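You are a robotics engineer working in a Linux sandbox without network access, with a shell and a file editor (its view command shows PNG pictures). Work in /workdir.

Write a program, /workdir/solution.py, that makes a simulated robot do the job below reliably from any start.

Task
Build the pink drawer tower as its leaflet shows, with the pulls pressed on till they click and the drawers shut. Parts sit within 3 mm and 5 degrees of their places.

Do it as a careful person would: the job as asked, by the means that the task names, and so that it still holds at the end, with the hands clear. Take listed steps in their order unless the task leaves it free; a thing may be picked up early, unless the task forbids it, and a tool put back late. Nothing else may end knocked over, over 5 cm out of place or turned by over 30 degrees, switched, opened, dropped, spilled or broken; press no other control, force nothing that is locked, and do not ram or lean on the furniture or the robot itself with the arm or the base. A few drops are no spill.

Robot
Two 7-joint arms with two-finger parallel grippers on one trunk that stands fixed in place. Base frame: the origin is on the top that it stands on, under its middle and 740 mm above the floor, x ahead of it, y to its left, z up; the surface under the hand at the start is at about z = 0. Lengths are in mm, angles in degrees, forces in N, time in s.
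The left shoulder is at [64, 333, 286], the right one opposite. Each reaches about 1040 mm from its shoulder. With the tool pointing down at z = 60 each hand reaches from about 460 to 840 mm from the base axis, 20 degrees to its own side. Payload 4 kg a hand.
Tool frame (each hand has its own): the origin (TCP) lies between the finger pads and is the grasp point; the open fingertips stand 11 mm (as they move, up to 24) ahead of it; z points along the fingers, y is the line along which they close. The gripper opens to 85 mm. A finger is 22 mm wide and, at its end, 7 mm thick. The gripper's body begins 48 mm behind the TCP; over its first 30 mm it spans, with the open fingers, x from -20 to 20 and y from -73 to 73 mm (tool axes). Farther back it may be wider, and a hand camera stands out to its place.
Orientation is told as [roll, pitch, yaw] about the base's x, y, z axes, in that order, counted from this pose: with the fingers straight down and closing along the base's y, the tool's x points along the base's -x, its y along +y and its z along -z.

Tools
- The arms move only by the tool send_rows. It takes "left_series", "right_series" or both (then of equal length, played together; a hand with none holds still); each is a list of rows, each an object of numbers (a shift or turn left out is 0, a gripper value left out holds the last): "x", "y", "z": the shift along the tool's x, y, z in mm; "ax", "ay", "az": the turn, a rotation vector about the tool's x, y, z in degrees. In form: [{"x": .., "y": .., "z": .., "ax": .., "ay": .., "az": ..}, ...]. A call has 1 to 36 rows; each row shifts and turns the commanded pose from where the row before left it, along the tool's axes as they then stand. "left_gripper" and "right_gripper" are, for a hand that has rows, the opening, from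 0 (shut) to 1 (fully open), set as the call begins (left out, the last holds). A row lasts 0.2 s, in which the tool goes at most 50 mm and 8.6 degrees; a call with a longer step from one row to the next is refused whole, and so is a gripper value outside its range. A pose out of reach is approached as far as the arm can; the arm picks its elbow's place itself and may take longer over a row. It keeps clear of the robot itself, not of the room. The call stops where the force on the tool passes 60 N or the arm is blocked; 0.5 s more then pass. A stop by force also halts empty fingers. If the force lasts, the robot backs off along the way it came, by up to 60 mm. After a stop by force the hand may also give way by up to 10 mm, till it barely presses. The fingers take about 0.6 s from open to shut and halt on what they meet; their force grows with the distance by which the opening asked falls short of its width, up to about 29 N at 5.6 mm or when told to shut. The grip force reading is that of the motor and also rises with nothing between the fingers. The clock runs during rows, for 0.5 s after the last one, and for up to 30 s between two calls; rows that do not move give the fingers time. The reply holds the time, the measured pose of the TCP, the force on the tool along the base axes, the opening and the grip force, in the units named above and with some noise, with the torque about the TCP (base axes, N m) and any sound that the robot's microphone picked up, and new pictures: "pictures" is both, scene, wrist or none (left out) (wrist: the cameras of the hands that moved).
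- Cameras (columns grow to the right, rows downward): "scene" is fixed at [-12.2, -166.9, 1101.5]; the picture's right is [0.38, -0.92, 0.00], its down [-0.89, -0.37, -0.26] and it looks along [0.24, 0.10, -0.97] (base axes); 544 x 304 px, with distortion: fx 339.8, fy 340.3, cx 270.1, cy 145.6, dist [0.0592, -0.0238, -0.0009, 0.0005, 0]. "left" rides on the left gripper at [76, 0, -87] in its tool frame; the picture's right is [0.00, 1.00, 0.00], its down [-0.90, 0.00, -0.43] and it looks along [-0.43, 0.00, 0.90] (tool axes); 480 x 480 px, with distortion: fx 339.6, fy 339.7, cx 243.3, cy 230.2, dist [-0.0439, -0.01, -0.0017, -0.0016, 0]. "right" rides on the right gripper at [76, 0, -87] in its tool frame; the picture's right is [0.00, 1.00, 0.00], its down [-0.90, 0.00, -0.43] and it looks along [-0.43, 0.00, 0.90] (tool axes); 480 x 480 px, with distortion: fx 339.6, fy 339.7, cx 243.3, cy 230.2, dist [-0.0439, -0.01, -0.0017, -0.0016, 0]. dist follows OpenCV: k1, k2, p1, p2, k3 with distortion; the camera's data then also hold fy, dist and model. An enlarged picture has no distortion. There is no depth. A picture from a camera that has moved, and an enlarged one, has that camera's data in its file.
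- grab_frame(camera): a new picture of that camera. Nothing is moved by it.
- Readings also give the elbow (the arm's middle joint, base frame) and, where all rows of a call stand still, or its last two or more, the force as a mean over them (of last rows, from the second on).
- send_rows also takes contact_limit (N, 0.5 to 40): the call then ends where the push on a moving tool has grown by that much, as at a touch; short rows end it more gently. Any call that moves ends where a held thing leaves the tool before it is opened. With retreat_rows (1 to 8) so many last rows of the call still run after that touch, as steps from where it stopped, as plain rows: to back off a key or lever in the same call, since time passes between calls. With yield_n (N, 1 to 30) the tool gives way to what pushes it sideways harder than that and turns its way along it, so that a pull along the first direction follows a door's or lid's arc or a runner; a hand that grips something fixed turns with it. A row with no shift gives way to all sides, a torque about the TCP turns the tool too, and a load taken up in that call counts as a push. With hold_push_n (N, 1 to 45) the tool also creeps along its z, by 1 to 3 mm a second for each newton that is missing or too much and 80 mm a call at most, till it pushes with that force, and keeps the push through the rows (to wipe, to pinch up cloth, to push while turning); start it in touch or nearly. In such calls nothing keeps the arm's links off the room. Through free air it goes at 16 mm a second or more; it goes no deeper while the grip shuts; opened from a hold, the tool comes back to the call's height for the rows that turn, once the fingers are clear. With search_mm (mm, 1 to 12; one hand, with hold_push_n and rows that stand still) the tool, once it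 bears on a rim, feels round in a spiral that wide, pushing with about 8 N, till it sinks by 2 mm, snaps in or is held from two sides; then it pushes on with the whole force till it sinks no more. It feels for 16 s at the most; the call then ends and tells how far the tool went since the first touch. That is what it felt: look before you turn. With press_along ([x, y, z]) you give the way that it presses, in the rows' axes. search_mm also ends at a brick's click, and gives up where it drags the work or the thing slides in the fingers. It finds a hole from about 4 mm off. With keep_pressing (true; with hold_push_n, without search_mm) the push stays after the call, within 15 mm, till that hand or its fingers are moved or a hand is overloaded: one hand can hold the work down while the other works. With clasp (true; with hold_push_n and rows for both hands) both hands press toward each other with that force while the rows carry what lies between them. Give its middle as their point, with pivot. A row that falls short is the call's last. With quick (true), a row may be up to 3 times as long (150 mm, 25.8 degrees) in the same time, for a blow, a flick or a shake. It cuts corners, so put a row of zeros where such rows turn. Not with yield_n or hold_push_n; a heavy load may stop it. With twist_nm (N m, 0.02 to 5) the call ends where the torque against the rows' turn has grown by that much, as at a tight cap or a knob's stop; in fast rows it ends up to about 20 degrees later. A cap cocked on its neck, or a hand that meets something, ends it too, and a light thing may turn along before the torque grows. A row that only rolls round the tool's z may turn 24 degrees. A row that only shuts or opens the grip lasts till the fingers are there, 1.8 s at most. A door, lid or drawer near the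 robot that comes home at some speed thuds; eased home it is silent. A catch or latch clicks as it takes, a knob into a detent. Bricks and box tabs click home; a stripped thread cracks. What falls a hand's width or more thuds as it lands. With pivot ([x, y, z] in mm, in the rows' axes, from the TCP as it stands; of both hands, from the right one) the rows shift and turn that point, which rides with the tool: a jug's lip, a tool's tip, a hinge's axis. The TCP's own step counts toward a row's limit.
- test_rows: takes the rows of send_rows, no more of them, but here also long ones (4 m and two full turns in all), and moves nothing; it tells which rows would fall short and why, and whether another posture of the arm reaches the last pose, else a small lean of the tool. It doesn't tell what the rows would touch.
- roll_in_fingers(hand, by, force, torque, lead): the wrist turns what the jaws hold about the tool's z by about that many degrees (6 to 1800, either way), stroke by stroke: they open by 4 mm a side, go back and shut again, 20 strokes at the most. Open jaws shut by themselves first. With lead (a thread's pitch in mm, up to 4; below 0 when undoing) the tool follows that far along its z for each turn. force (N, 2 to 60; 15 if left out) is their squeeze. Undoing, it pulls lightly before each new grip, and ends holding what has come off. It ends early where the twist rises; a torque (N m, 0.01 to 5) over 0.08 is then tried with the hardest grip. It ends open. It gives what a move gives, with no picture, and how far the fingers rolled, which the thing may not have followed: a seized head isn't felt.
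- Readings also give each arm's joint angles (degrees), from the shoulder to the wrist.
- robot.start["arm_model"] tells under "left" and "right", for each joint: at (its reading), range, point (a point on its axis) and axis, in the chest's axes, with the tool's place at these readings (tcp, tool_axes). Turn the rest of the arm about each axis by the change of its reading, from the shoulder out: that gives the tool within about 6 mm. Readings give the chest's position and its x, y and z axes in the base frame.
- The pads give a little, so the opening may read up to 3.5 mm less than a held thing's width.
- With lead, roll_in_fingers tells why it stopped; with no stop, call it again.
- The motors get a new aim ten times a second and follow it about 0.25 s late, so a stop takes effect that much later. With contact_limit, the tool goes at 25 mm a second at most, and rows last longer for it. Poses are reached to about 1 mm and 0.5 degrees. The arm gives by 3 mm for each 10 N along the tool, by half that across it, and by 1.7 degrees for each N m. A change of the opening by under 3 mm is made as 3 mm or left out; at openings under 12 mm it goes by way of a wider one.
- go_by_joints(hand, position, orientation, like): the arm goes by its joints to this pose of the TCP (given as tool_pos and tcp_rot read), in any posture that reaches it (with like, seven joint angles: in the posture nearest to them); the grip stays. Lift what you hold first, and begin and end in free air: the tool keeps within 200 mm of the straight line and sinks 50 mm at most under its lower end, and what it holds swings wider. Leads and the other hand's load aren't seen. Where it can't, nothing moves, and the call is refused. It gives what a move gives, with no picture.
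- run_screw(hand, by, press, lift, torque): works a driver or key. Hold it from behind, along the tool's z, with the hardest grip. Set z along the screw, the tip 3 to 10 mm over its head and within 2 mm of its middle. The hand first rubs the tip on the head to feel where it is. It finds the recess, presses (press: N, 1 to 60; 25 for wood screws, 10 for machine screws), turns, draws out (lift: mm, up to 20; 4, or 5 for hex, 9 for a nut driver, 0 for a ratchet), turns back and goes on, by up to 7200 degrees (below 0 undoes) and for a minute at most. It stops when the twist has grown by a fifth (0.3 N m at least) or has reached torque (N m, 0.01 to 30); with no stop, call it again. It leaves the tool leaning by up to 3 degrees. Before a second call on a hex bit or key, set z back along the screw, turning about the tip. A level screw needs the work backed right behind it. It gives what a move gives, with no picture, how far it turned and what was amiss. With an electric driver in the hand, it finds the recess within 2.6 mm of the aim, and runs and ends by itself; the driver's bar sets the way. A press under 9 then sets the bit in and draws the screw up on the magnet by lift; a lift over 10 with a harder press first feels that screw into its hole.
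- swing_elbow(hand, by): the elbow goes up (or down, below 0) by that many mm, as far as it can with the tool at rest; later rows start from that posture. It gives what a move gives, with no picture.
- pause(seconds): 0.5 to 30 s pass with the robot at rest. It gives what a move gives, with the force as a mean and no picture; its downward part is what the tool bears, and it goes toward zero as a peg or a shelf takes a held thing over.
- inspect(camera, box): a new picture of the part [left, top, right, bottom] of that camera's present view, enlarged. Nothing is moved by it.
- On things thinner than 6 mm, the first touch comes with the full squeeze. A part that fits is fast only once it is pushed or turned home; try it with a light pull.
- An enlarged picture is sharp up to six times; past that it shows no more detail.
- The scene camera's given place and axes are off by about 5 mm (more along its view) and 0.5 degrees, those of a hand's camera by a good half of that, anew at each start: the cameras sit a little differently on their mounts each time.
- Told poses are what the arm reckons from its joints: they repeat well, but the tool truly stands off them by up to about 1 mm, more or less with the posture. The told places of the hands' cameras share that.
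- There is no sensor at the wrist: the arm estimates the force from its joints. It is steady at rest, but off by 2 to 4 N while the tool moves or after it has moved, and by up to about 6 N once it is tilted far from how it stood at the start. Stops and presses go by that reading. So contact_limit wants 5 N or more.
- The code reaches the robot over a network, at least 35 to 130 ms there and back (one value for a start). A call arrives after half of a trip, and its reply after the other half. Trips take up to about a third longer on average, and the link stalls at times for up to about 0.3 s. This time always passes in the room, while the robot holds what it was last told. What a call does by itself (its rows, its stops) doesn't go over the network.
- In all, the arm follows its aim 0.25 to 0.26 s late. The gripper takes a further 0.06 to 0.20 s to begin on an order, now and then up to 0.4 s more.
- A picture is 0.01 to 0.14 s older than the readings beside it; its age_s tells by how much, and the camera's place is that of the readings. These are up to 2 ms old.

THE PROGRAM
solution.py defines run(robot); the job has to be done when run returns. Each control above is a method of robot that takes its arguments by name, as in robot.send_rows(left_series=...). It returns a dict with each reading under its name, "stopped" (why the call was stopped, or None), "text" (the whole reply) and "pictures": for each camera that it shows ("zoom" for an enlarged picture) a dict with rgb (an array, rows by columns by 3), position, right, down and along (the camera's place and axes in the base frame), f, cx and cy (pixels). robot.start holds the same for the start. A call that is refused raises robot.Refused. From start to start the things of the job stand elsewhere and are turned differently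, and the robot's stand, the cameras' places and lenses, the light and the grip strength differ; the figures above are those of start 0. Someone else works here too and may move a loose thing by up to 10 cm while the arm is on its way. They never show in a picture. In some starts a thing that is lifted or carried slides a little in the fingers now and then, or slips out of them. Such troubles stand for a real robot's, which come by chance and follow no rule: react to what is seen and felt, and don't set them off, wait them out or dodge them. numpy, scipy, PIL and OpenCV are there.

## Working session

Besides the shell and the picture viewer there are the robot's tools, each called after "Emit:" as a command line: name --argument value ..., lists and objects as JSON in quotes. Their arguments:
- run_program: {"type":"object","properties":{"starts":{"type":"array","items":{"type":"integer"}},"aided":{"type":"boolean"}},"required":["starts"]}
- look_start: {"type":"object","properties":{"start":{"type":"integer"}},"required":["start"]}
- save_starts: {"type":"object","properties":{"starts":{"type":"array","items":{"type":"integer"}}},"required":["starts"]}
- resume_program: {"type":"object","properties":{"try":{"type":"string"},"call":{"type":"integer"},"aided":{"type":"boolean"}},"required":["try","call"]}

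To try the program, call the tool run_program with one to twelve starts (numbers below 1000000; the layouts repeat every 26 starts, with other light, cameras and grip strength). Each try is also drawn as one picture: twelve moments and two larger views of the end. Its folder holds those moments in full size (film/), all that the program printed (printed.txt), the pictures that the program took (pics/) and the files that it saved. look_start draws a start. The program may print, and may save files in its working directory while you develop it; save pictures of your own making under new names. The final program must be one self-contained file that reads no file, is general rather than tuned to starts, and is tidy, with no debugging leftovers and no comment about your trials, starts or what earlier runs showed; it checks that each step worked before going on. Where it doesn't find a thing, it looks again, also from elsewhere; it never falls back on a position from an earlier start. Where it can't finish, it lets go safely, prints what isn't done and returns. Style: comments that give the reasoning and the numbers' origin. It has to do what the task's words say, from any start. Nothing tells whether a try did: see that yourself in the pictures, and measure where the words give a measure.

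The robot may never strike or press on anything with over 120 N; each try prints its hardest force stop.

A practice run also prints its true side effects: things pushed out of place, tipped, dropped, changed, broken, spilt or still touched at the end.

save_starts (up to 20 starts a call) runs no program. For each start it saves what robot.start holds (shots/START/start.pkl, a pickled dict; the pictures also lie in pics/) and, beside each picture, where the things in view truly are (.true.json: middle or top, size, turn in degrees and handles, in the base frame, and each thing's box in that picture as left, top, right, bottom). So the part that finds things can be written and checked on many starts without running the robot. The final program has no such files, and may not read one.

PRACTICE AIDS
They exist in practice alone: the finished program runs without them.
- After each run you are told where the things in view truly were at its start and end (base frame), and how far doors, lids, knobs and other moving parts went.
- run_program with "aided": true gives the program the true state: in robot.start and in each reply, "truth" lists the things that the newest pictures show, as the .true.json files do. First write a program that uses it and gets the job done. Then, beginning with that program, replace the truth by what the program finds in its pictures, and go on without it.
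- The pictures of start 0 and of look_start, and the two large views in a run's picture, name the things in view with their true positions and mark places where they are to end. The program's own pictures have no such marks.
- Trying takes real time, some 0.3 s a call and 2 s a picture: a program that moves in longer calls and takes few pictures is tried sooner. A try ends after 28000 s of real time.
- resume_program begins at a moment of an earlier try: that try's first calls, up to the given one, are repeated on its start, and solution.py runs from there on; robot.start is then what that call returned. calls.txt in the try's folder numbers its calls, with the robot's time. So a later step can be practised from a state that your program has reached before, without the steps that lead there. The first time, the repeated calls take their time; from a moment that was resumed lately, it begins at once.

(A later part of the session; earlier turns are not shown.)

```bash
cd /workdir && cat src/30_vision.py src/10_frames.py
```

```text
# ------------------------------------------------------------------ pictures

COLOURS = ['pink', 'white', 'yellow', 'teal', 'board']
WOOD = np.array([0.18, -0.27], np.float32)  # the table's log(red / green) and log(blue / green) in neutral light


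def ramp(value, low, high):
    return np.clip((value - low) / (high - low), 0, 1)


def disc(radius):
    return cv2.getStructuringElement(cv2.MORPH_ELLIPSE, (2 * int(round(radius)) + 1,) * 2)


def fill(image, points, value):
    cv2.fillConvexPoly(image, cv2.convexHull(np.int32(16 * points)), float(value), shift=4)


def sample(image, uv):
    """Bilinear values of an image at an array of (column, row) places."""
    flat_uv = np.ascontiguousarray(uv, np.float32).reshape(-1, 2)
    count = len(flat_uv)
    grid = np.resize(flat_uv, (count // 1024 + 1, 1024, 2))
    values = cv2.remap(image, grid, None, cv2.INTER_LINEAR, borderMode=cv2.BORDER_REPLICATE)
    return values.reshape(-1, *image.shape[2:])[:count].reshape(uv.shape[:-1] + image.shape[2:])


class Picture:
    """A picture with its camera; `blinds` are (pose, boxes) of the robot's parts that stand in the view."""

    def __init__(self, data, mount=np.eye(4), blinds=()):
        self.told = np.eye(4)
        axes = np.c_[data['right'], data['down'], data['along']]
        self.told[:3, :3], self.told[:3, 3] = Rotation.from_matrix(axes).as_matrix(), data['position']
        self.mount, self.blinds = mount, list(blinds)
        self.f = np.array([data['f'], data.get('fy', data['f'])])
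        self.centre = np.array([data['cx'], data['cy']])
        self.dist = np.asarray(data.get('dist', np.zeros(5)), float)
        self.rgb = np.asarray(data['rgb'])
        self.size = np.array(self.rgb.shape[1::-1])
        self._cache = {}

    @property
    def pose(self):
        return self.told @ self.mount

    def pixel(self, local):
        """Pixels of points given in the camera's own frame."""
        xy = local[..., :2] / np.maximum(local[..., 2:], 1e-3)
        xy = np.clip(xy, -1.5, 1.5)  # the lens model folds back far outside the view
        x, y = xy[..., 0], xy[..., 1]
        k1, k2, p1, p2, k3 = self.dist
        r2 = x * x + y * y
        radial = 1 + r2 * (k1 + r2 * (k2 + r2 * k3))
        xy = np.stack([x * radial + 2 * p1 * x * y + p2 * (r2 + 2 * x * x),
                       y * radial + p1 * (r2 + 2 * y * y) + 2 * p2 * x * y], -1)
        return xy * self.f + self.centre

    def project(self, points):
        return self.pixel(apply(inv(self.pose), points))

    def within(self, uv, margin=0.0):
        return np.all((uv >= margin) & (uv <= self.size - 1 - margin), axis=-1)

    def ray(self, uv):
        K = np.array([[self.f[0], 0, self.centre[0]], [0, self.f[1], self.centre[1]], [0, 0, 1]])
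        xy = cv2.undistortPoints(np.reshape(uv, (-1, 1, 2)).astype(float), K, self.dist).reshape(np.shape(uv))
        return unit(np.concatenate([xy, np.ones(xy.shape[:-1] + (1,))], -1) @ self.pose[:3, :3].T)

    def on_level(self, uv, z):
        ray, eye = self.ray(uv), self.pose[:3, 3]
        return eye + ray * ((z - eye[2]) / np.minimum(ray[..., 2:], -1e-3))

    def _kept(self, key, make):
        if key not in self._cache:
            self._cache[key] = make()
        return self._cache[key]

    def logs(self):
        """Logarithms of the colours: shade and exposure then only add a constant."""
        return self._kept('logs', lambda: np.log(cv2.GaussianBlur(self.rgb.astype(np.float32), (0, 0), 0.8) + 6))

    def channels(self):
        """Brightness and two colour differences, in which edges are measured."""
        mix = np.array([[0.33, 0.33, 0.33], [0.5, -1.0, 0.5], [0.7, 0.0, -0.7]], np.float32)
        return self._kept('channels', lambda: self.logs() @ mix.T)

    def tints(self):
        """Redness and blueness, counted from the table's, which takes out the camera's colour cast."""
        def make():
            r, g, b = np.moveaxis(self.logs(), -1, 0)
            tints, wood = np.stack([r - g, b - g], -1), WOOD
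            for reach in (0.16, 0.1):
                table = tints[::4, ::4][(norm(tints[::4, ::4] - wood) < reach) & (g[::4, ::4] > 3.3)]
                if len(table) > 500:
                    wood = np.median(table, axis=0)
            return np.moveaxis(tints - wood, -1, 0)
        return self._kept('tints', make)

    def colour(self, name):
        """How surely each pixel has a colour, from 0 to 1. Counted from the table, white lies at (-0.19, 0.26),
        pink at (0.25, 0.3), or (0.3, 0) where the table lights it, teal beyond (-0.5, 0.2) and yellow beyond (0, -0.45)."""
        def make():
            red, blue = self.tints()
            if name == 'pink':
                return ramp(blue + 0.8 * red, 0.13, 0.25) * ramp(red, -0.12, -0.02)
            if name == 'teal':
                return ramp(red, -0.35, -0.55) * ramp(blue, -0.05, 0.08)
            if name == 'yellow':
                return cv2.dilate(ramp(blue, -0.17, -0.32) * ramp(red, 0.35, 0.22), disc(1))  # glare pales a divider's narrow top
            if name == 'white':
                return ramp(blue, 0.09, 0.18) * ramp(red, 0.0, -0.1) * ramp(red, -0.45, -0.3)
            if name == 'board':
                return ramp(blue, 0.09, 0.05) * ramp(abs(red), 0.2, 0.12)
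            return ramp(abs(blue), 0.13, 0.07) * ramp(abs(red + 0.3 * blue), 0.08, 0.04)
        return self._kept(name, lambda: make().astype(np.float32))

    def open_view(self):
        """1 where no part of the robot stands in the view."""
        def make():
            mask, back = np.ones(self.rgb.shape[:2], np.uint8), inv(self.pose)
            for pose, boxes in self.blinds:
                for box in boxes:
                    local = apply(back @ pose, skin([box], 40))
                    local = local[local[:, 2] > 0.3 * norm(local)]
                    if len(local) > 2:
                        cv2.fillConvexPoly(mask, cv2.convexHull(np.int32(self.pixel(local))), 0)
            return cv2.erode(mask, np.ones((13, 13), np.uint8), borderValue=1).astype(np.float32)
        return self._kept('open', make)

    def shows(self, points, margin=2.0):
        """The pixels of points, and which of them are in plain view."""
        local = apply(inv(self.pose), points)
        uv = self.pixel(local)
        return uv, self.within(uv, margin) & (local[..., 2] > 0) & (sample(self.open_view(), uv) > 0.5)

    def ground(self, level, corner, cells, cell):
        """The pixels of a level grid (rows along y), and a weight that is 1 for a view straight down and 0 for none.
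        Only every fourth cell is worked out; those between follow smoothly."""
        coarse = -(-np.asarray(cells) // 4)
        ticks = [corner[k] + cell * (4 * np.arange(coarse[k]) + 1.5) for k in (0, 1)]
        grid = np.stack(np.meshgrid(*ticks, [level]), -1)[:, :, 0]
        local = apply(inv(self.pose), grid)
        steep = np.maximum(unit(self.pose[:3, 3] - grid)[..., 2], 0) ** 8 * (local[..., 2] > 0.5 * norm(local))
        uv, steep = (cv2.resize(np.float32(a), None, fx=4, fy=4)[:cells[1], :cells[0]] for a in (self.pixel(local), steep))
        return uv, steep * cv2.remap(self.open_view(), uv, None, cv2.INTER_NEAREST)

    def edges(self):
        """How surely each pixel lies on an edge, from 0 to 1, and the direction across that edge."""
        def make():
            gx, gy = (cv2.Sobel(self.channels(), cv2.CV_32F, *d, scale=1 / 8) for d in ((1, 0), (0, 1)))
            xx, yy, xy = dot(gx, gx), dot(gy, gy), dot(gx, gy)
            size = np.sqrt(xx + yy)
            return size / (size + 0.03) * (size >= 0.7 * cv2.dilate(size, np.ones((3, 3), np.uint8))), 0.5 * np.arctan2(2 * xy, xx - yy)
        return self._kept('edges', make)

    def edge_maps(self, blur):
        """For 8 directions: how near each pixel is to an edge that runs across that direction."""
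        def make():
            strength, across = self.edges()
            reach = cv2.getStructuringElement(cv2.MORPH_ELLIPSE, (2 * blur + 1,) * 2)
            return np.stack([cv2.GaussianBlur(cv2.dilate(strength * np.cos(across - a) ** 8, reach), (0, 0), 0.6 * blur)
                             for a in np.float32(np.arange(8) * np.pi / 8)])
        return self._kept(('edges', blur), make)


def hidden(points, eye, solids, grow=0.0):
    """Which points have one of the solids, (pose, boxes) each, between them and the eye."""
    out = np.zeros(len(points), bool)
    for pose, boxes in solids:
        back = inv(pose)
        start = np.float32(apply(back, points).T[:, None])
        step = np.float32(apply(back, eye)[:, None, None]) - start + np.float32(1e-12)
        a, b = ((np.float32(side.T[..., None]) - start) / step for side in (boxes[:, 0] - grow, boxes[:, 1] + grow))
        enter, leave = np.minimum(a, b).max(0), np.maximum(a, b).min(0)
        out |= ((enter < leave) & (leave > 0) & (enter < 1)).any(0)
    return out


class Outline:
    """The edge points of a group of parts that one picture should show.
    `members` are (shape, pose within the group); `others` are solids that may hide them."""

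    def __init__(self, members, pose, picture, others=()):
        self.picture = picture
        eye = picture.pose[:3, 3]
        own = [(pose @ place, shape.boxes) for shape, place in members]
        found = []
        for shape, place in members:
            e, T = shape.edges, pose @ place
            point, tangent, n1, n2 = apply(T, e[:, :3]), *(e[:, k:k + 3] @ T[:3, :3].T for k in (3, 6, 9))
            view = unit(eye - point)
            f1, f2 = dot(n1, view), dot(n2, view)
            contour = (f1 > 0) != (f2 > 0)
            # On a bevel the contour lies where the view grazes it, and a crease in its middle.
            out = unit(np.where(contour[:, None], n1 * abs(f2)[:, None] + n2 * abs(f1)[:, None], n1 + n2))
            point = point + e[:, 12:13] * (out - (n1 + n2) / (1 + dot(n1, n2))[:, None])
            keep = contour | ((f1 > 0) & (e[:, 13] == 0))
            keep &= picture.within(picture.project(point), 3) & (abs(dot(tangent, view)) < 0.985)
            rows = np.c_[point, tangent, out, contour, e[:, 14] * norm(np.cross(tangent, view)),
                         np.full(len(e), COLOURS.index(shape.colour))]
            found.append(rows[keep])
        rows = np.vstack(found)
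        rows = rows[~hidden(rows[:, :3] + 0.5 * rows[:, 6:9], eye, own, -0.1)]
        rows = rows[~hidden(rows[:, :3] + 0.8 * unit(eye - rows[:, :3]), eye, others, 0.2)]
        rows = rows[~hidden(rows[:, :3], eye, picture.blinds, 1.0)]
        world = rows[:, :3]
        self.points, self.contour, self.length = apply(inv(pose), world), rows[:, 9] > 0, rows[:, 10]
        self.colours = rows[:, 11].astype(int)
        self.uv = picture.project(world)
        along = unit(picture.project(world + 0.1 * rows[:, 3:6]) - self.uv)
        normal = np.c_[along[:, 1], -along[:, 0]]
        outward = dot(picture.project(world + 0.1 * rows[:, 6:9]) - self.uv, normal) >= 0
        self.normal = np.where(outward[:, None], normal, -normal)
        self.scale = picture.f[0] / norm(world - eye)  # pixels to the mm
        # Edges that fall within two pixels of each other share one edge in the picture.
        gaps, reach = np.float32(self.uv[:, None] - self.uv), 2.5 * self.scale
        across, lengthwise = dot(gaps, np.float32(self.normal)), dot(gaps, np.float32(along))
        crowd = (np.exp(-0.125 * across ** 2) * np.maximum(1 - abs(lengthwise) / np.float32(reach), 0)).T @ self.length / 2.5
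        self.weight = self.length * np.where(self.contour, 1.0, 0.6) / np.maximum(crowd, 1) ** 1.5
        # Errors of neighbouring points go together: 20 mm of edge count as one reading good to 0.15 mm or half a pixel.
        self.firmness = self.weight / 20 / (0.5 ** 2 + (0.15 * self.scale) ** 2)

    def colour_at(self, uv):
        """The colour map of each point's own part, at places shaped (..., points, 2)."""
        return sum((self.colours == k) * sample(self.picture.colour(COLOURS[k]), uv) for k in np.unique(self.colours))

    def flow(self, pose, axes):
        """Pixels that each point moves for each of the six small motions in the frame `axes`."""
        local = apply(inv(axes) @ pose, self.points)
        steps = [0 * local] + [e + 0 * local for e in np.eye(3)] + [local @ np.radians(np.cross(e, np.eye(3))) for e in np.eye(3)]
        uv = self.picture.project(apply(axes, local + 0.01 * np.array(steps)))
        return np.moveaxis(uv[1:] - uv[0], 0, -1) / 0.01

    def gradient(self, pose, axes):
        """The same across each point's edge."""
        return np.einsum('nd,ndk->nk', self.normal, self.flow(pose, axes))

    def peaks(self, reach):
        """Offsets along each point's normal, and how much each looks like this edge."""
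        steps = np.arange(-reach - 1, reach + 1.01, 0.5)
        uv = self.uv + steps[:, None, None] * self.normal
        side = np.c_[-self.normal[:, 1], self.normal[:, 0]]
        profile = sum(sample(self.picture.channels(), uv + k * side) for k in (-1.5, 0, 1.5)) / 3
        slope = norm(profile[2:] - profile[:-2])
        left, mid, right = slope[:-2], slope[1:-1], slope[2:]
        offset = steps[2:-2, None] + 0.25 * (left - right) / np.minimum(left - 2 * mid + right, -1e-6)
        uv = uv[2:-2]
        inner, outer = self.colour_at(uv - 2.5 * self.normal), self.colour_at(uv + 2.5 * self.normal)
        # A contour has the part's colour inside and counts more with another outside; a crease has it on both sides.
        # Light from the neighbours tints a part, so the wrong colour only weakens an edge.
        fits = np.where(self.contour, inner * (1 - P['outer'] * outer), np.sqrt(inner * outer))
        strength = mid ** 2 / (mid ** 2 + P['s0'] ** 2) * (0.6 + 0.4 * mid / (mid + 0.1))
        return offset, np.where((mid > left) & (mid >= right), strength * (P['floor'] + (1 - P['floor']) * fits), 0.0), fits


P = dict(floor=0.5, outer=0.35, s0=0.02, region=0.25, sfloor=0.5, splain=0.3)


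def sweep(members, pose, pictures, others, axes, spans, count):
    """The best few poses on a grid: `spans` gives (reach, step) for some of the six motions in the frame `axes`."""
    ticks = [np.arange(-int(r / s), int(r / s) + 1) * s for r, s in spans.values()]
    grid = np.array(list(itertools.product(*ticks)))
    score = np.zeros(len(grid))
    for picture in pictures:
        o = Outline(members, pose, picture, others)
        if len(o.uv) < 8:
            continue
        flow = o.flow(pose, axes)[:, :, list(spans)]
        J = np.einsum('nd,ndk->nk', o.normal, flow) * [s for _, s in spans.values()]
        pixels_a_step, say = np.median(abs(J).sum(1)), leverage(J, o.firmness, 0.1 * np.eye(len(spans)))
        weight = P['splain'] * o.weight + (1 - P['splain']) * say / say.sum() * o.weight.sum()
        maps = picture.edge_maps(int(np.clip(round(0.4 * pixels_a_step), 1, 4)))
        bins = np.round(np.arctan2(o.normal[:, 1], o.normal[:, 0]) / (np.pi / 8)).astype(int) % 8
        aside = np.float32((0.7 * o.scale + 1.5)[:, None] * o.normal)
        for part in np.array_split(np.arange(len(grid)), len(grid) // 300 + 1):
            uv = np.float32(o.uv.ravel() + grid[part] @ flow.reshape(-1, len(spans)).T).reshape(len(part), -1, 2)
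            col, row = (np.clip(np.int32(uv[..., k] + 0.5), 0, picture.size[k] - 1) for k in (0, 1))
            inner, outer, edge = o.colour_at(uv - aside), o.colour_at(uv + aside), maps[bins, row, col]
            score[part] += (edge * (P['sfloor'] + (1 - P['sfloor']) * inner)) @ weight + (inner - outer) @ (P['region'] * o.contour * weight)
    peaks = np.flatnonzero(score >= ndimage.maximum_filter(score.reshape([len(t) for t in ticks]), 3).ravel())
    steps = grid[peaks[np.argsort(-score[peaks])[:count]]] @ np.eye(6)[list(spans)]
    return [tidy(axes @ nudge(six) @ inv(axes) @ pose) for six in steps]


def pull_of_edges(o, width):
    """Each point's offset to its likeliest edge, the trust in it, and how well its colour fits."""
    offset, strength, colour = o.peaks(np.ceil(2.5 * width))
    likely = strength * np.exp(-0.5 * (offset / width) ** 2)
    best = likely.argmax(0), np.arange(len(o.uv))
    return offset[best], likely[best], colour[best]


def leverage(J, weights, stiffness):
    """How much of a pose each edge point decides. The ends of a long thin part are short, but they alone fix it lengthwise."""
    return weights * dot(J @ np.linalg.inv(stiffness + J.T @ (J * weights[:, None])), J)


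class Fit:
    """Moves a group of parts from the pose `start` till its edges lie on those of the pictures.
    `spread` is the doubt of `prior` in the six motions of the frame `axes`. Gives the pose, the length of edge
    that is `seen`, the share of it that was found (`match`), and a `merit` by which to compare fits."""

    WIDTHS = (3.0, 3.0, 2.0, 2.0, 1.4, 1.0, 1.0, 1.0)

    def __init__(self, members, prior, pictures, spread, others, axes, start):
        to_axes, self.pose = inv(prior) @ axes, start
        stiffness = np.diag(1 / np.square(spread))
        self.seen = self.match = self.merit = 0.0
        self.plain = self.colour = self.doubt = 0.0  # dev
        for width in self.WIDTHS:
            here = self.pose @ to_axes
            off, rows, self.pairs = six_of(inv(axes) @ here), [], []
            for o in (Outline(members, self.pose, picture, others) for picture in pictures):
                if len(o.uv):
                    offset, trust, colour = pull_of_edges(o, width)
                    rows.append((o.gradient(self.pose, here), offset, trust, colour, o.weight, o.firmness))
                    self.pairs.append((o, o.uv + offset[:, None] * o.normal, trust * o.firmness))
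            if not rows:
                return
            J, offset, trust, colour, weight, firmness = map(np.concatenate, zip(*rows))
            pulls = J.T * trust * firmness
            self.pose = tidy(here @ nudge(np.linalg.solve(stiffness + pulls @ J, pulls @ offset - stiffness @ off)) @ inv(to_axes))
        self.seen, say = weight.sum(), leverage(J, 0.5 * firmness, stiffness)
        share = P['plain'] * weight / self.seen + (1 - P['plain']) * say / say.sum()
        self.match = trust @ share * ramp(colour @ weight / self.seen, 0.05, 0.4)
        self.merit = self.seen * (self.match - 0.25) - P['pen'] * off @ stiffness @ off
        self.plain, self.colour = trust @ weight / self.seen, colour @ weight / self.seen  # dev
        self.doubt = np.sqrt(np.diag(np.linalg.inv(stiffness + pulls @ J)))  # dev


P['pen'] = 2.0
P['plain'] = 0.3


def best_fit(members, prior, pictures, spread, others, axes, spans, count=3):
    """The best of the fits from a sweep's `count` best poses and, if more than one is asked for, from the prior itself."""
    starts = sweep(members, prior, pictures, others, axes, spans, count) + [prior] * (count > 1)
    fit = max((Fit(members, prior, pictures, spread, others, axes, start) for start in starts), key=lambda f: f.merit)
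    fit.args = (members, prior, pictures, spread, others, axes, spans)  # dev
    return fit


def fit_mount(fits):
    """The camera's true place on its mount, and the pose of a plate on the table, from fits of that plate to one picture each,
    with the hand turned different ways. The mount is off by about 4 mm and 0.3 degrees."""
    mount, pose = fits[0].pairs[0][0].picture.mount, fits[0].pose
    stiffness = np.diag(1 / np.square([4, 4, 4, 0.3, 0.3, 0.3, 50, 50, 0.3, 0.1, 0.1, 20]))
    for _ in range(4):
        H, g = stiffness.copy(), -stiffness @ np.r_[six_of(mount), six_of(inv(flat(*pose[:2, 3], 0, yaw_of(pose))) @ pose)]
        for o, targets, w in (pair for fit in fits for pair in fit.pairs):
            o.picture.mount = mount
            J = np.c_[-o.gradient(pose, o.picture.pose), o.gradient(pose, pose)]
            miss = dot(targets - o.picture.project(apply(pose, o.points)), o.normal)
            H, g = H + J.T @ (J * w[:, None]), g + J.T @ (w * miss)
        step = np.linalg.solve(H, g)
        mount, pose = mount @ nudge(step[:6]), pose @ nudge(step[6:])
    return mount, pose

# ------------------------------------------------------------------ frames
# Poses are 4 x 4 matrices in the base frame; lengths in mm, angles in degrees.

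X, Y, Z = np.eye(3)
DOWN = np.diag([-1.0, 1.0, -1.0, 1.0])  # the tool at roll = pitch = yaw = 0


def shift(x=0.0, y=0.0, z=0.0):
    T = np.eye(4)
    T[:3, 3] = x, y, z
    return T


def turn(axis, degrees=1.0):
    T = np.eye(4)
    T[:3, :3] = Rotation.from_rotvec(np.asarray(axis, float) * degrees, degrees=True).as_matrix()
    return T


def flat(x, y, z=0.0, yaw=0.0):
    """The pose of something that stands level."""
    return shift(x, y, z) @ turn(Z, yaw)


def inv(T):
    out = np.eye(4)
    out[:3, :3] = T[:3, :3].T
    out[:3, 3] = -T[:3, :3].T @ T[:3, 3]
    return out


def apply(T, points):
    return np.asarray(points, float) @ T[:3, :3].T + T[:3, 3]


def rotvec(T):
    return Rotation.from_matrix(T[:3, :3]).as_rotvec(degrees=True)


def nudge(six):
    """A small motion from a shift and a rotation vector."""
    return shift(*six[:3]) @ turn(six[3:])


def six_of(T):
    return np.r_[T[:3, 3], rotvec(T)]


def tidy(T):
    """The same pose without the rounding errors of a long product."""
    return nudge(six_of(T))


def yaw_of(T):
    return np.degrees(np.arctan2(T[1, 0] - T[0, 1], T[0, 0] + T[1, 1]))


def tilt_of(T):
    return np.degrees(np.arccos(np.clip(T[2, 2], -1, 1)))


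def wrap(degrees, period=360.0):
    return (degrees + period / 2) % period - period / 2


def norm(v):
    return np.sqrt(dot(v, v))


def unit(v):
    v = np.asarray(v, float)
    return v / np.maximum(norm(v), 1e-9)[..., None]


def dot(a, b):
    return np.einsum('...k,...k->...', a, b)


def skin(boxes, spacing):
    """Points on the faces of boxes."""
    out = []
    for low, high in boxes:
        ticks = [np.linspace(a, b, int(np.ceil((b - a) / spacing)) + 1) for a, b in zip(low, high)]
        grid = np.stack(np.meshgrid(*ticks), -1).reshape(-1, 3)
        out.append(grid[((grid == low) | (grid == high)).any(1)])
    return np.vstack(out)


def box_distance(points, boxes):
    """From each point to the nearest of the boxes; below zero inside."""
    out = abs(points[:, None] - boxes.mean(1)) - (boxes[:, 1] - boxes[:, 0]) / 2
    return (norm(np.maximum(out, 0)) + np.minimum(out.max(-1), 0)).min(1)


def corners(boxes):
    """The eight corners of each box."""
    return np.where(np.array(list(itertools.product((0, 1), repeat=3)), bool), boxes[:, 1:], boxes[:, :1])
```

```bash
cd /workdir && cat src/40_robot.py
```

```text
# ------------------------------------------------------------------ the robot's own shape


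def tool_at(heading, pitch):
    """The tool pointing down, its camera on the side away from `heading`; a pitch leans the camera towards the vertical."""
    return turn(Z, heading) @ turn(Y, pitch) @ DOWN


def tip_ahead(opening):
    """How far the fingertips stand ahead of the TCP (found by touching the table)."""
    return float(np.interp(opening, [0, 12, 25, 38, 51, 68, 85], [24.2, 24.5, 24.0, 23.0, 20.8, 16.9, 11.0]))


def finger_boxes(opening, steps=((37, 50, 16), (50, 65, 20), (65, 80, 20), (80, 110, 20)), palm=48):
    """Pads, finger backs, their linkage and the palm, in the tool frame. The linkage comes in `steps`:
    from and to how far behind the fingertips, and half its thickness. The palm begins `palm` mm behind the TCP."""
    tip, half = tip_ahead(opening), opening / 2
    knuckle, crank = half + 32, 63 + 0.14 * opening
    boxes = []
    for k in (-1, 1):
        boxes += [[[-11, k * half, tip - 38], [11, k * (half + 7.5), tip]],
                  [[-8, k * (half + 7.5), tip - 38], [8, k * (half + 14), tip - 6]]]
        for z0, z1, wide in steps:
            outer = np.interp(z1, [45, 90], [knuckle, crank])
            inner = np.interp(z1, [42, 85], [half, min(half, 6)])
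            boxes.append([[-wide, k * inner, tip - z1], [wide, k * outer, tip - z0]])
    boxes.append([[-20, -40, -78], [20, 40, -palm]])
    return np.sort(np.array(boxes, float), axis=1)


def finger_blinds(opening):
    """What of the gripper hides things from its own camera, which sees past the slim outer links and the palm's round shoulder."""
    return finger_boxes(opening, ((38, 43, 8), (43, 49, 13), (49, 56, 13), (56, 64, 13), (64, 74, 14), (74, 110, 16)), 57)


# The gripper's round body, the hand camera on its bracket, the wrist and the sensor housing on it.
WRIST_BOXES = np.array([[[-38, -27, -150], [38, 27, -78]], [[-27, -38, -150], [27, 38, -78]],
                        [[30, -17, -130], [98, 17, -78]], [[-46, -46, -350], [46, 46, -150]],
                        [[40, -48, -172], [80, 48, -130]]], float)

# The mast between the arms: its foot, its clamp and its pole, which leans backwards.
MAST_BOXES = np.array([[[-52, -52, 0], [52, 52, 70]], [[-125, -26, 70], [84, 26, 115]],
                       [[-90, -22, 115], [22, 22, 330]], [[-200, -22, 330], [-40, 22, 700]]], float)


class Chain:
    """One arm's joints, to know beforehand what it reaches and where its links go."""

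    def __init__(self, model, chest):
        self.at, self.range = np.array(model['at']), np.array(model['range'])
        self.points, self.axes = apply(chest, model['point']), unit(np.array(model['axis']) @ chest[:3, :3].T)
        home = shift(*model['tcp'])
        home[:3, :3] = np.array(model['tool_axes']).T
        self.home = tidy(chest @ home)
        self.handed = np.sign(self.axes[6] @ self.home[:3, 2])  # the arms' joints count opposite ways
        self.shoulder = np.r_[self.points[0, :2], self.points[1, 2]]

    def forward(self, q):
        """For rows of joint angles: the joints' points and axes, and the tool's pose."""
        R, t = np.tile(np.eye(3), (len(q), 1, 1)), np.zeros((len(q), 3))
        points, axes = [], []
        for point, axis, angle in zip(self.points, self.axes, (q - self.at).T):
            points.append(R @ point + t)
            axes.append(R @ axis)
            R = R @ Rotation.from_rotvec(angle[:, None] * axis, degrees=True).as_matrix()
            t = points[-1] - R @ point
        tool = np.tile(np.eye(4), (len(q), 1, 1))
        tool[:, :3, :3], tool[:, :3, 3] = R @ self.home[:3, :3], R @ self.home[:3, 3] + t
        return np.stack(points, 1), np.stack(axes, 1), tool

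    def solve(self, goals):
        """Joint angles with the elbow straight up (joint 3 at 0), and by how many degrees each stays clear of its ends."""
        goals = np.asarray(goals)
        wrist = goals[:, :3, 3] - 310 * goals[:, :3, 2] - self.shoulder
        q = np.tile([0.0, 30, 0, 90, 0, 60, 0], (len(goals), 1))
        q[:, 0] = np.degrees(np.arctan2(wrist[:, 1], wrist[:, 0])) * np.sign(self.axes[0, 2])
        free = [0, 1, 3, 4, 5]
        for _ in range(24):
            points, axes, tool = self.forward(q)
            ahead = tool[:, None, :3, 2]
            miss = np.c_[goals[:, :3, 3] - tool[:, :3, 3], 300 * (goals[:, :3, 2] - tool[:, :3, 2])]
            J = np.concatenate([np.cross(axes, tool[:, None, :3, 3] - points), 300 * np.cross(axes, ahead)], -1)[:, free]
            step = np.degrees(np.linalg.solve(J @ J.transpose(0, 2, 1) + 50 * np.eye(5), J @ miss[..., None])[..., 0])
            q[:, free] += step * np.minimum(1, 20 / np.maximum(abs(step).max(1, keepdims=True), 1e-9))
            if abs(step).max() < 0.05:
                break
        roll = np.arctan2(dot(np.cross(tool[:, :3, 0], goals[:, :3, 0]), axes[:, 6]), dot(tool[:, :3, 0], goals[:, :3, 0]))
        q[:, 6] = np.degrees(roll)
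        return q, np.where(norm(miss) < 3, self.slack(q), -norm(miss))

    def track(self, q, poses):
        """The joint angles at each of the poses, from each row of q on. Rows move the joints as little as can be,
        so the elbow drifts aside as the hand turns."""
        q, out = np.array(q, float, ndmin=2), []
        for pose in poses:
            for _ in range(2):
                points, axes, tool = self.forward(q)
                miss = np.c_[pose[:3, 3] - tool[:, :3, 3], Rotation.from_matrix(pose[:3, :3] @ tool[:, :3, :3].transpose(0, 2, 1)).as_rotvec()]
                J = np.concatenate([np.cross(axes, tool[:, None, :3, 3] - points), axes], -1).transpose(0, 2, 1)
                q = q + np.degrees(np.linalg.pinv(J) @ miss[..., None])[..., 0]
            out.append(q)
        return np.stack(out, 1)

    def postures(self, pose):
        """Joint angles for one pose with the elbow straight up, and ever farther to either side."""
        out = [self.solve([pose])[0][0]]
        for side in (-1, 1):
            q = out[0]
            for _ in range(3):
                points, axes, tool = (a[0] for a in self.forward(q[None]))
                J = np.c_[np.cross(axes, tool[:3, 3] - points), axes].T
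                idle = np.linalg.svd(J)[2][-1]
                q = self.track(q + 16 * side * idle * np.sign(idle[2]), [pose])[0, 0]
                out.append(q)
        return np.array(out)[[0, 1, 4, 2, 5, 3, 6]]

    def slack(self, q):
        """By how many degrees the joints stay clear of their ends."""
        slack = np.minimum(q - self.range[:, 0], self.range[:, 1] - q)
        slack[:, 3] = np.minimum(slack[:, 3], (q[:, 3] - 12) / 2)  # a stretched elbow has no reach to spare
        slack[:, 5] = np.minimum(slack[:, 5], q[:, 5] - 5)  # and a straight wrist can't turn every way
        return slack.min(1)

    def spine(self, q):
        """Points along the middle of the arm from its foot to its fingers; all of it lies within 55 mm of them."""
        points, _, tool = self.forward(np.atleast_2d(q))
        ends = [points[:, 0] * [1, 1, 0]] + [points[:, k] for k in (1, 3, 5, 6)] + [apply_each(tool, p) for p in ([50, 0, -120], [0, 0, -20])]
        return np.concatenate([a[:, None] + (b - a)[:, None] * np.linspace(0, 1, 8)[:, None] for a, b in zip(ends, ends[1:])], 1)

    def polar(self, pose):
        """Bearing from the shoulder, distance from it and height."""
        x, y = pose[:2, 3] - self.shoulder[:2]
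        return np.array([np.degrees(np.arctan2(y, x)), np.hypot(x, y), pose[2, 3]])

    def at_polar(self, pose, bearing, radius, z):
        pose = pose.copy()
        pose[:3, 3] = apply(flat(*self.shoulder[:2], z, bearing), [radius, 0, 0])
        return pose

    def swing(self, a, b, roll):
        """Poses from a to b round the shoulder; the hand turns the way that the last joint, now at `roll`, allows."""
        q = self.solve([a, b])[0]
        q[0, 6] = roll + wrap(q[0, 6] - roll)
        start, end = self.polar(a), self.polar(b)
        way = np.hypot(np.radians(end[0] - start[0]) * max(start[1], end[1]), norm(end[1:] - start[1:]))
        steps = int(max(way / 30, abs(q[1] - q[0]).max() / 8, (abs(q[1] - q[0]) @ [1, 0, 0, 0, 1, 0, 1] + norm(rotvec(inv(a) @ b))) / 16)) + 1
        shares = np.arange(1, steps) / steps
        tools = self.forward(q[0] + shares[:, None] * (q[1] - q[0]))[2] if steps > 1 else []
        return [self.at_polar(tool, *(start + s * (end - start))) for tool, s in zip(tools, shares)] + [b]


def apply_each(poses, point):
    return poses[:, :3, :3] @ np.asarray(point, float) + poses[:, :3, 3]


# ------------------------------------------------------------------ moving


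class Setback(Exception):
    """A step didn't work out, but may at another try."""


class NoWay(Setback):
    """An arm can't get somewhere; nothing has been touched."""


def between(a, b, mm, degrees):
    """Poses on the straight way from a to b (b included), with steps no longer than given."""
    rv = rotvec(inv(a) @ b)
    n = int(max(1, np.ceil(norm(b[:3, 3] - a[:3, 3]) / mm), np.ceil(norm(rv) / degrees)))
    return [shift(*(b[:3, 3] - a[:3, 3]) * k / n) @ a @ turn(rv * k / n) for k in range(1, n + 1)]


class Arm:
    """One arm: its readings, and the pose last commanded, on which rows build."""

    def __init__(self, rig, name):
        self.rig, self.name = rig, name
        start = rig.robot.start
        chest = shift(*start['chest position'])
        chest[:3, :3] = np.array(start['chest axes']).T
        self.chain = Chain(start['arm_model'][name], chest)
        self.aim, self.mount = self.pose, np.eye(4)
        self.held, self.grasp, self.width = None, None, None  # the part in the hand, its pose there and its width
        self.sample = Picture(start['pictures'][name])
        self.told_camera = inv(self.pose) @ self.sample.told

    def reading(self, key):
        return np.array(self.rig.reply[f'{self.name}_{key}'], float)

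    @property
    def pose(self):
        T = shift(*self.reading('tool_pos'))
        T[:3, :3] = Rotation.from_euler('xyz', self.reading('tcp_rot'), degrees=True).as_matrix()
        return T @ DOWN

    @property
    def opening(self):
        return float(self.reading('gripper_width'))

    @property
    def joints(self):
        return self.reading('joint angles')

    @property
    def arrived(self):
        miss = six_of(inv(self.pose) @ self.aim)
        return norm(miss[:3]) < 5 and norm(miss[3:]) < 3

    @property
    def camera(self):
        """The camera's pose in the tool frame."""
        return self.told_camera @ self.mount

    @property
    def points(self):
        """Points on the hand and on what it holds, in the tool frame; an empty hand gets room to open and shut."""
        if self.held:
            return np.vstack([finger_points(self.width), WRIST_POINTS, apply(self.grasp, self.held.shape.edges[::2, :3])])
        return np.vstack([finger_points(14), finger_points(50), finger_points(85), WRIST_POINTS])

    @property
    def air(self):
        """How far to keep over things on the way; a load may have slid down in the fingers."""
        return 28.0 if self.held else 15.0

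    def blinds(self, pose, load=True):
        """What of the hand and its load may stand in a camera's view."""
        fingers = [(pose, finger_blinds(self.width if self.held else self.opening))]
        return fingers + [(pose @ self.grasp, self.held.shape.boxes)] if self.held and load else fingers

    def send(self, poses, opening=None, **options):
        """Plays the poses as rows. Returns why the arm stopped, or None."""
        if opening is not None:
            options[f'{self.name}_gripper'] = float(np.clip(opening / 85, 0, 1))
        poses = [p for a, b in zip([self.aim] + poses, poses) for p in between(a, b, 48, 8.4)]
        for first in range(0, len(poses), 36):
            rows = []
            for pose in poses[first:first + 36]:
                step = np.round(six_of(inv(self.aim) @ pose), 3)
                rows.append(dict(zip(('x', 'y', 'z', 'ax', 'ay', 'az'), map(float, step))))
                self.aim = tidy(self.aim @ nudge(step))
            stopped = self.rig.call('send_rows', **{f'{self.name}_series': rows}, **options)
            if stopped or 'hold_push_n' in options:
                self.aim = self.pose
            if stopped:
                return stopped
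        return None

    def line(self, goal, mm=25.0, **options):
        return self.send(between(self.aim, goal, mm, 7.0), **options)

    def slide(self, by, mm=25.0, **options):
        return self.line(shift(*by) @ self.aim, mm, **options)

    def settle(self, goal, mm=0.35, degrees=0.3):
        """The joints have play, so the aim is shifted till the reading meets the goal.
        Returns whether the hand is free; if it stays farther behind than the play allows, it rests on something."""
        limit = min((self.pose - self.aim)[2, 3] + 2.2, 4.0)
        for _ in range(4):
            miss = six_of(inv(self.pose) @ goal)
            if (self.pose - self.aim)[2, 3] > limit:
                return False
            if norm(miss[:3]) < mm and norm(miss[3:]) < degrees:
                break
            self.send([self.aim @ nudge(0.8 * miss)] * 2)
        return True

    def fingers(self, opening):
        """The fingers need 0.6 s and may start 0.6 s late; the call itself adds 0.5 s."""
        return self.send([self.aim] * 4, opening)

    def let_go(self):
        part, self.held = self.held, None
        part.pose = self.pose @ self.grasp
        return part

    def snap(self, box=None):
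        """A picture of the whole view, or an enlarged one of a box in it."""
        robot = self.rig.robot
        if box is None:
            data = robot.grab_frame(camera=self.name)['pictures'][self.name]
        else:
            data = robot.inspect(camera=self.name, box=[int(v) for v in box])['pictures']['zoom']
        picture = Picture(data, self.mount, self.blinds(self.pose) + [(np.eye(4), self.rig.trunk)])
        picture.arm = self
        return picture

    def foresee(self, pose):
        """What the camera would have in view with the tool at this pose."""
        picture = copy.copy(self.sample)
        picture.told, picture.mount = pose @ self.told_camera, self.mount
        picture.blinds = self.blinds(pose)
        return picture


class Rig:
    """The robot with its last readings."""

    def __init__(self, robot):
        self.robot, self.reply, self.heard = robot, robot.start, ''
        self.arms = [Arm(self, 'left'), Arm(self, 'right')]
        feet = [[[x - 50, y - 50, 0], [x + 50, y + 50, 350]] for x, y, _ in (arm.chain.shoulder for arm in self.arms)]
        self.trunk = np.r_[feet, MAST_BOXES]

    def call(self, name, **arguments):
        self.reply = getattr(self.robot, name)(**arguments)
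        self.heard += str(self.reply.get('heard') or '')
        log_call(self, name, arguments)  # dev
        for arm in self.arms:
            if arm.held and (arm.opening < 0.3 * arm.width or 'left the tool' in str(self.reply['stopped'])):
                arm.aim = arm.pose
                part = arm.let_go()
                part.lost = True
                raise Setback(f'the {part.kind} slipped out of the fingers')
        return self.reply['stopped']

    @property
    def free_arms(self):
        return [arm for arm in self.arms if not arm.held]

    def other(self, arm):
        return self.arms[arm is self.arms[0]]
```

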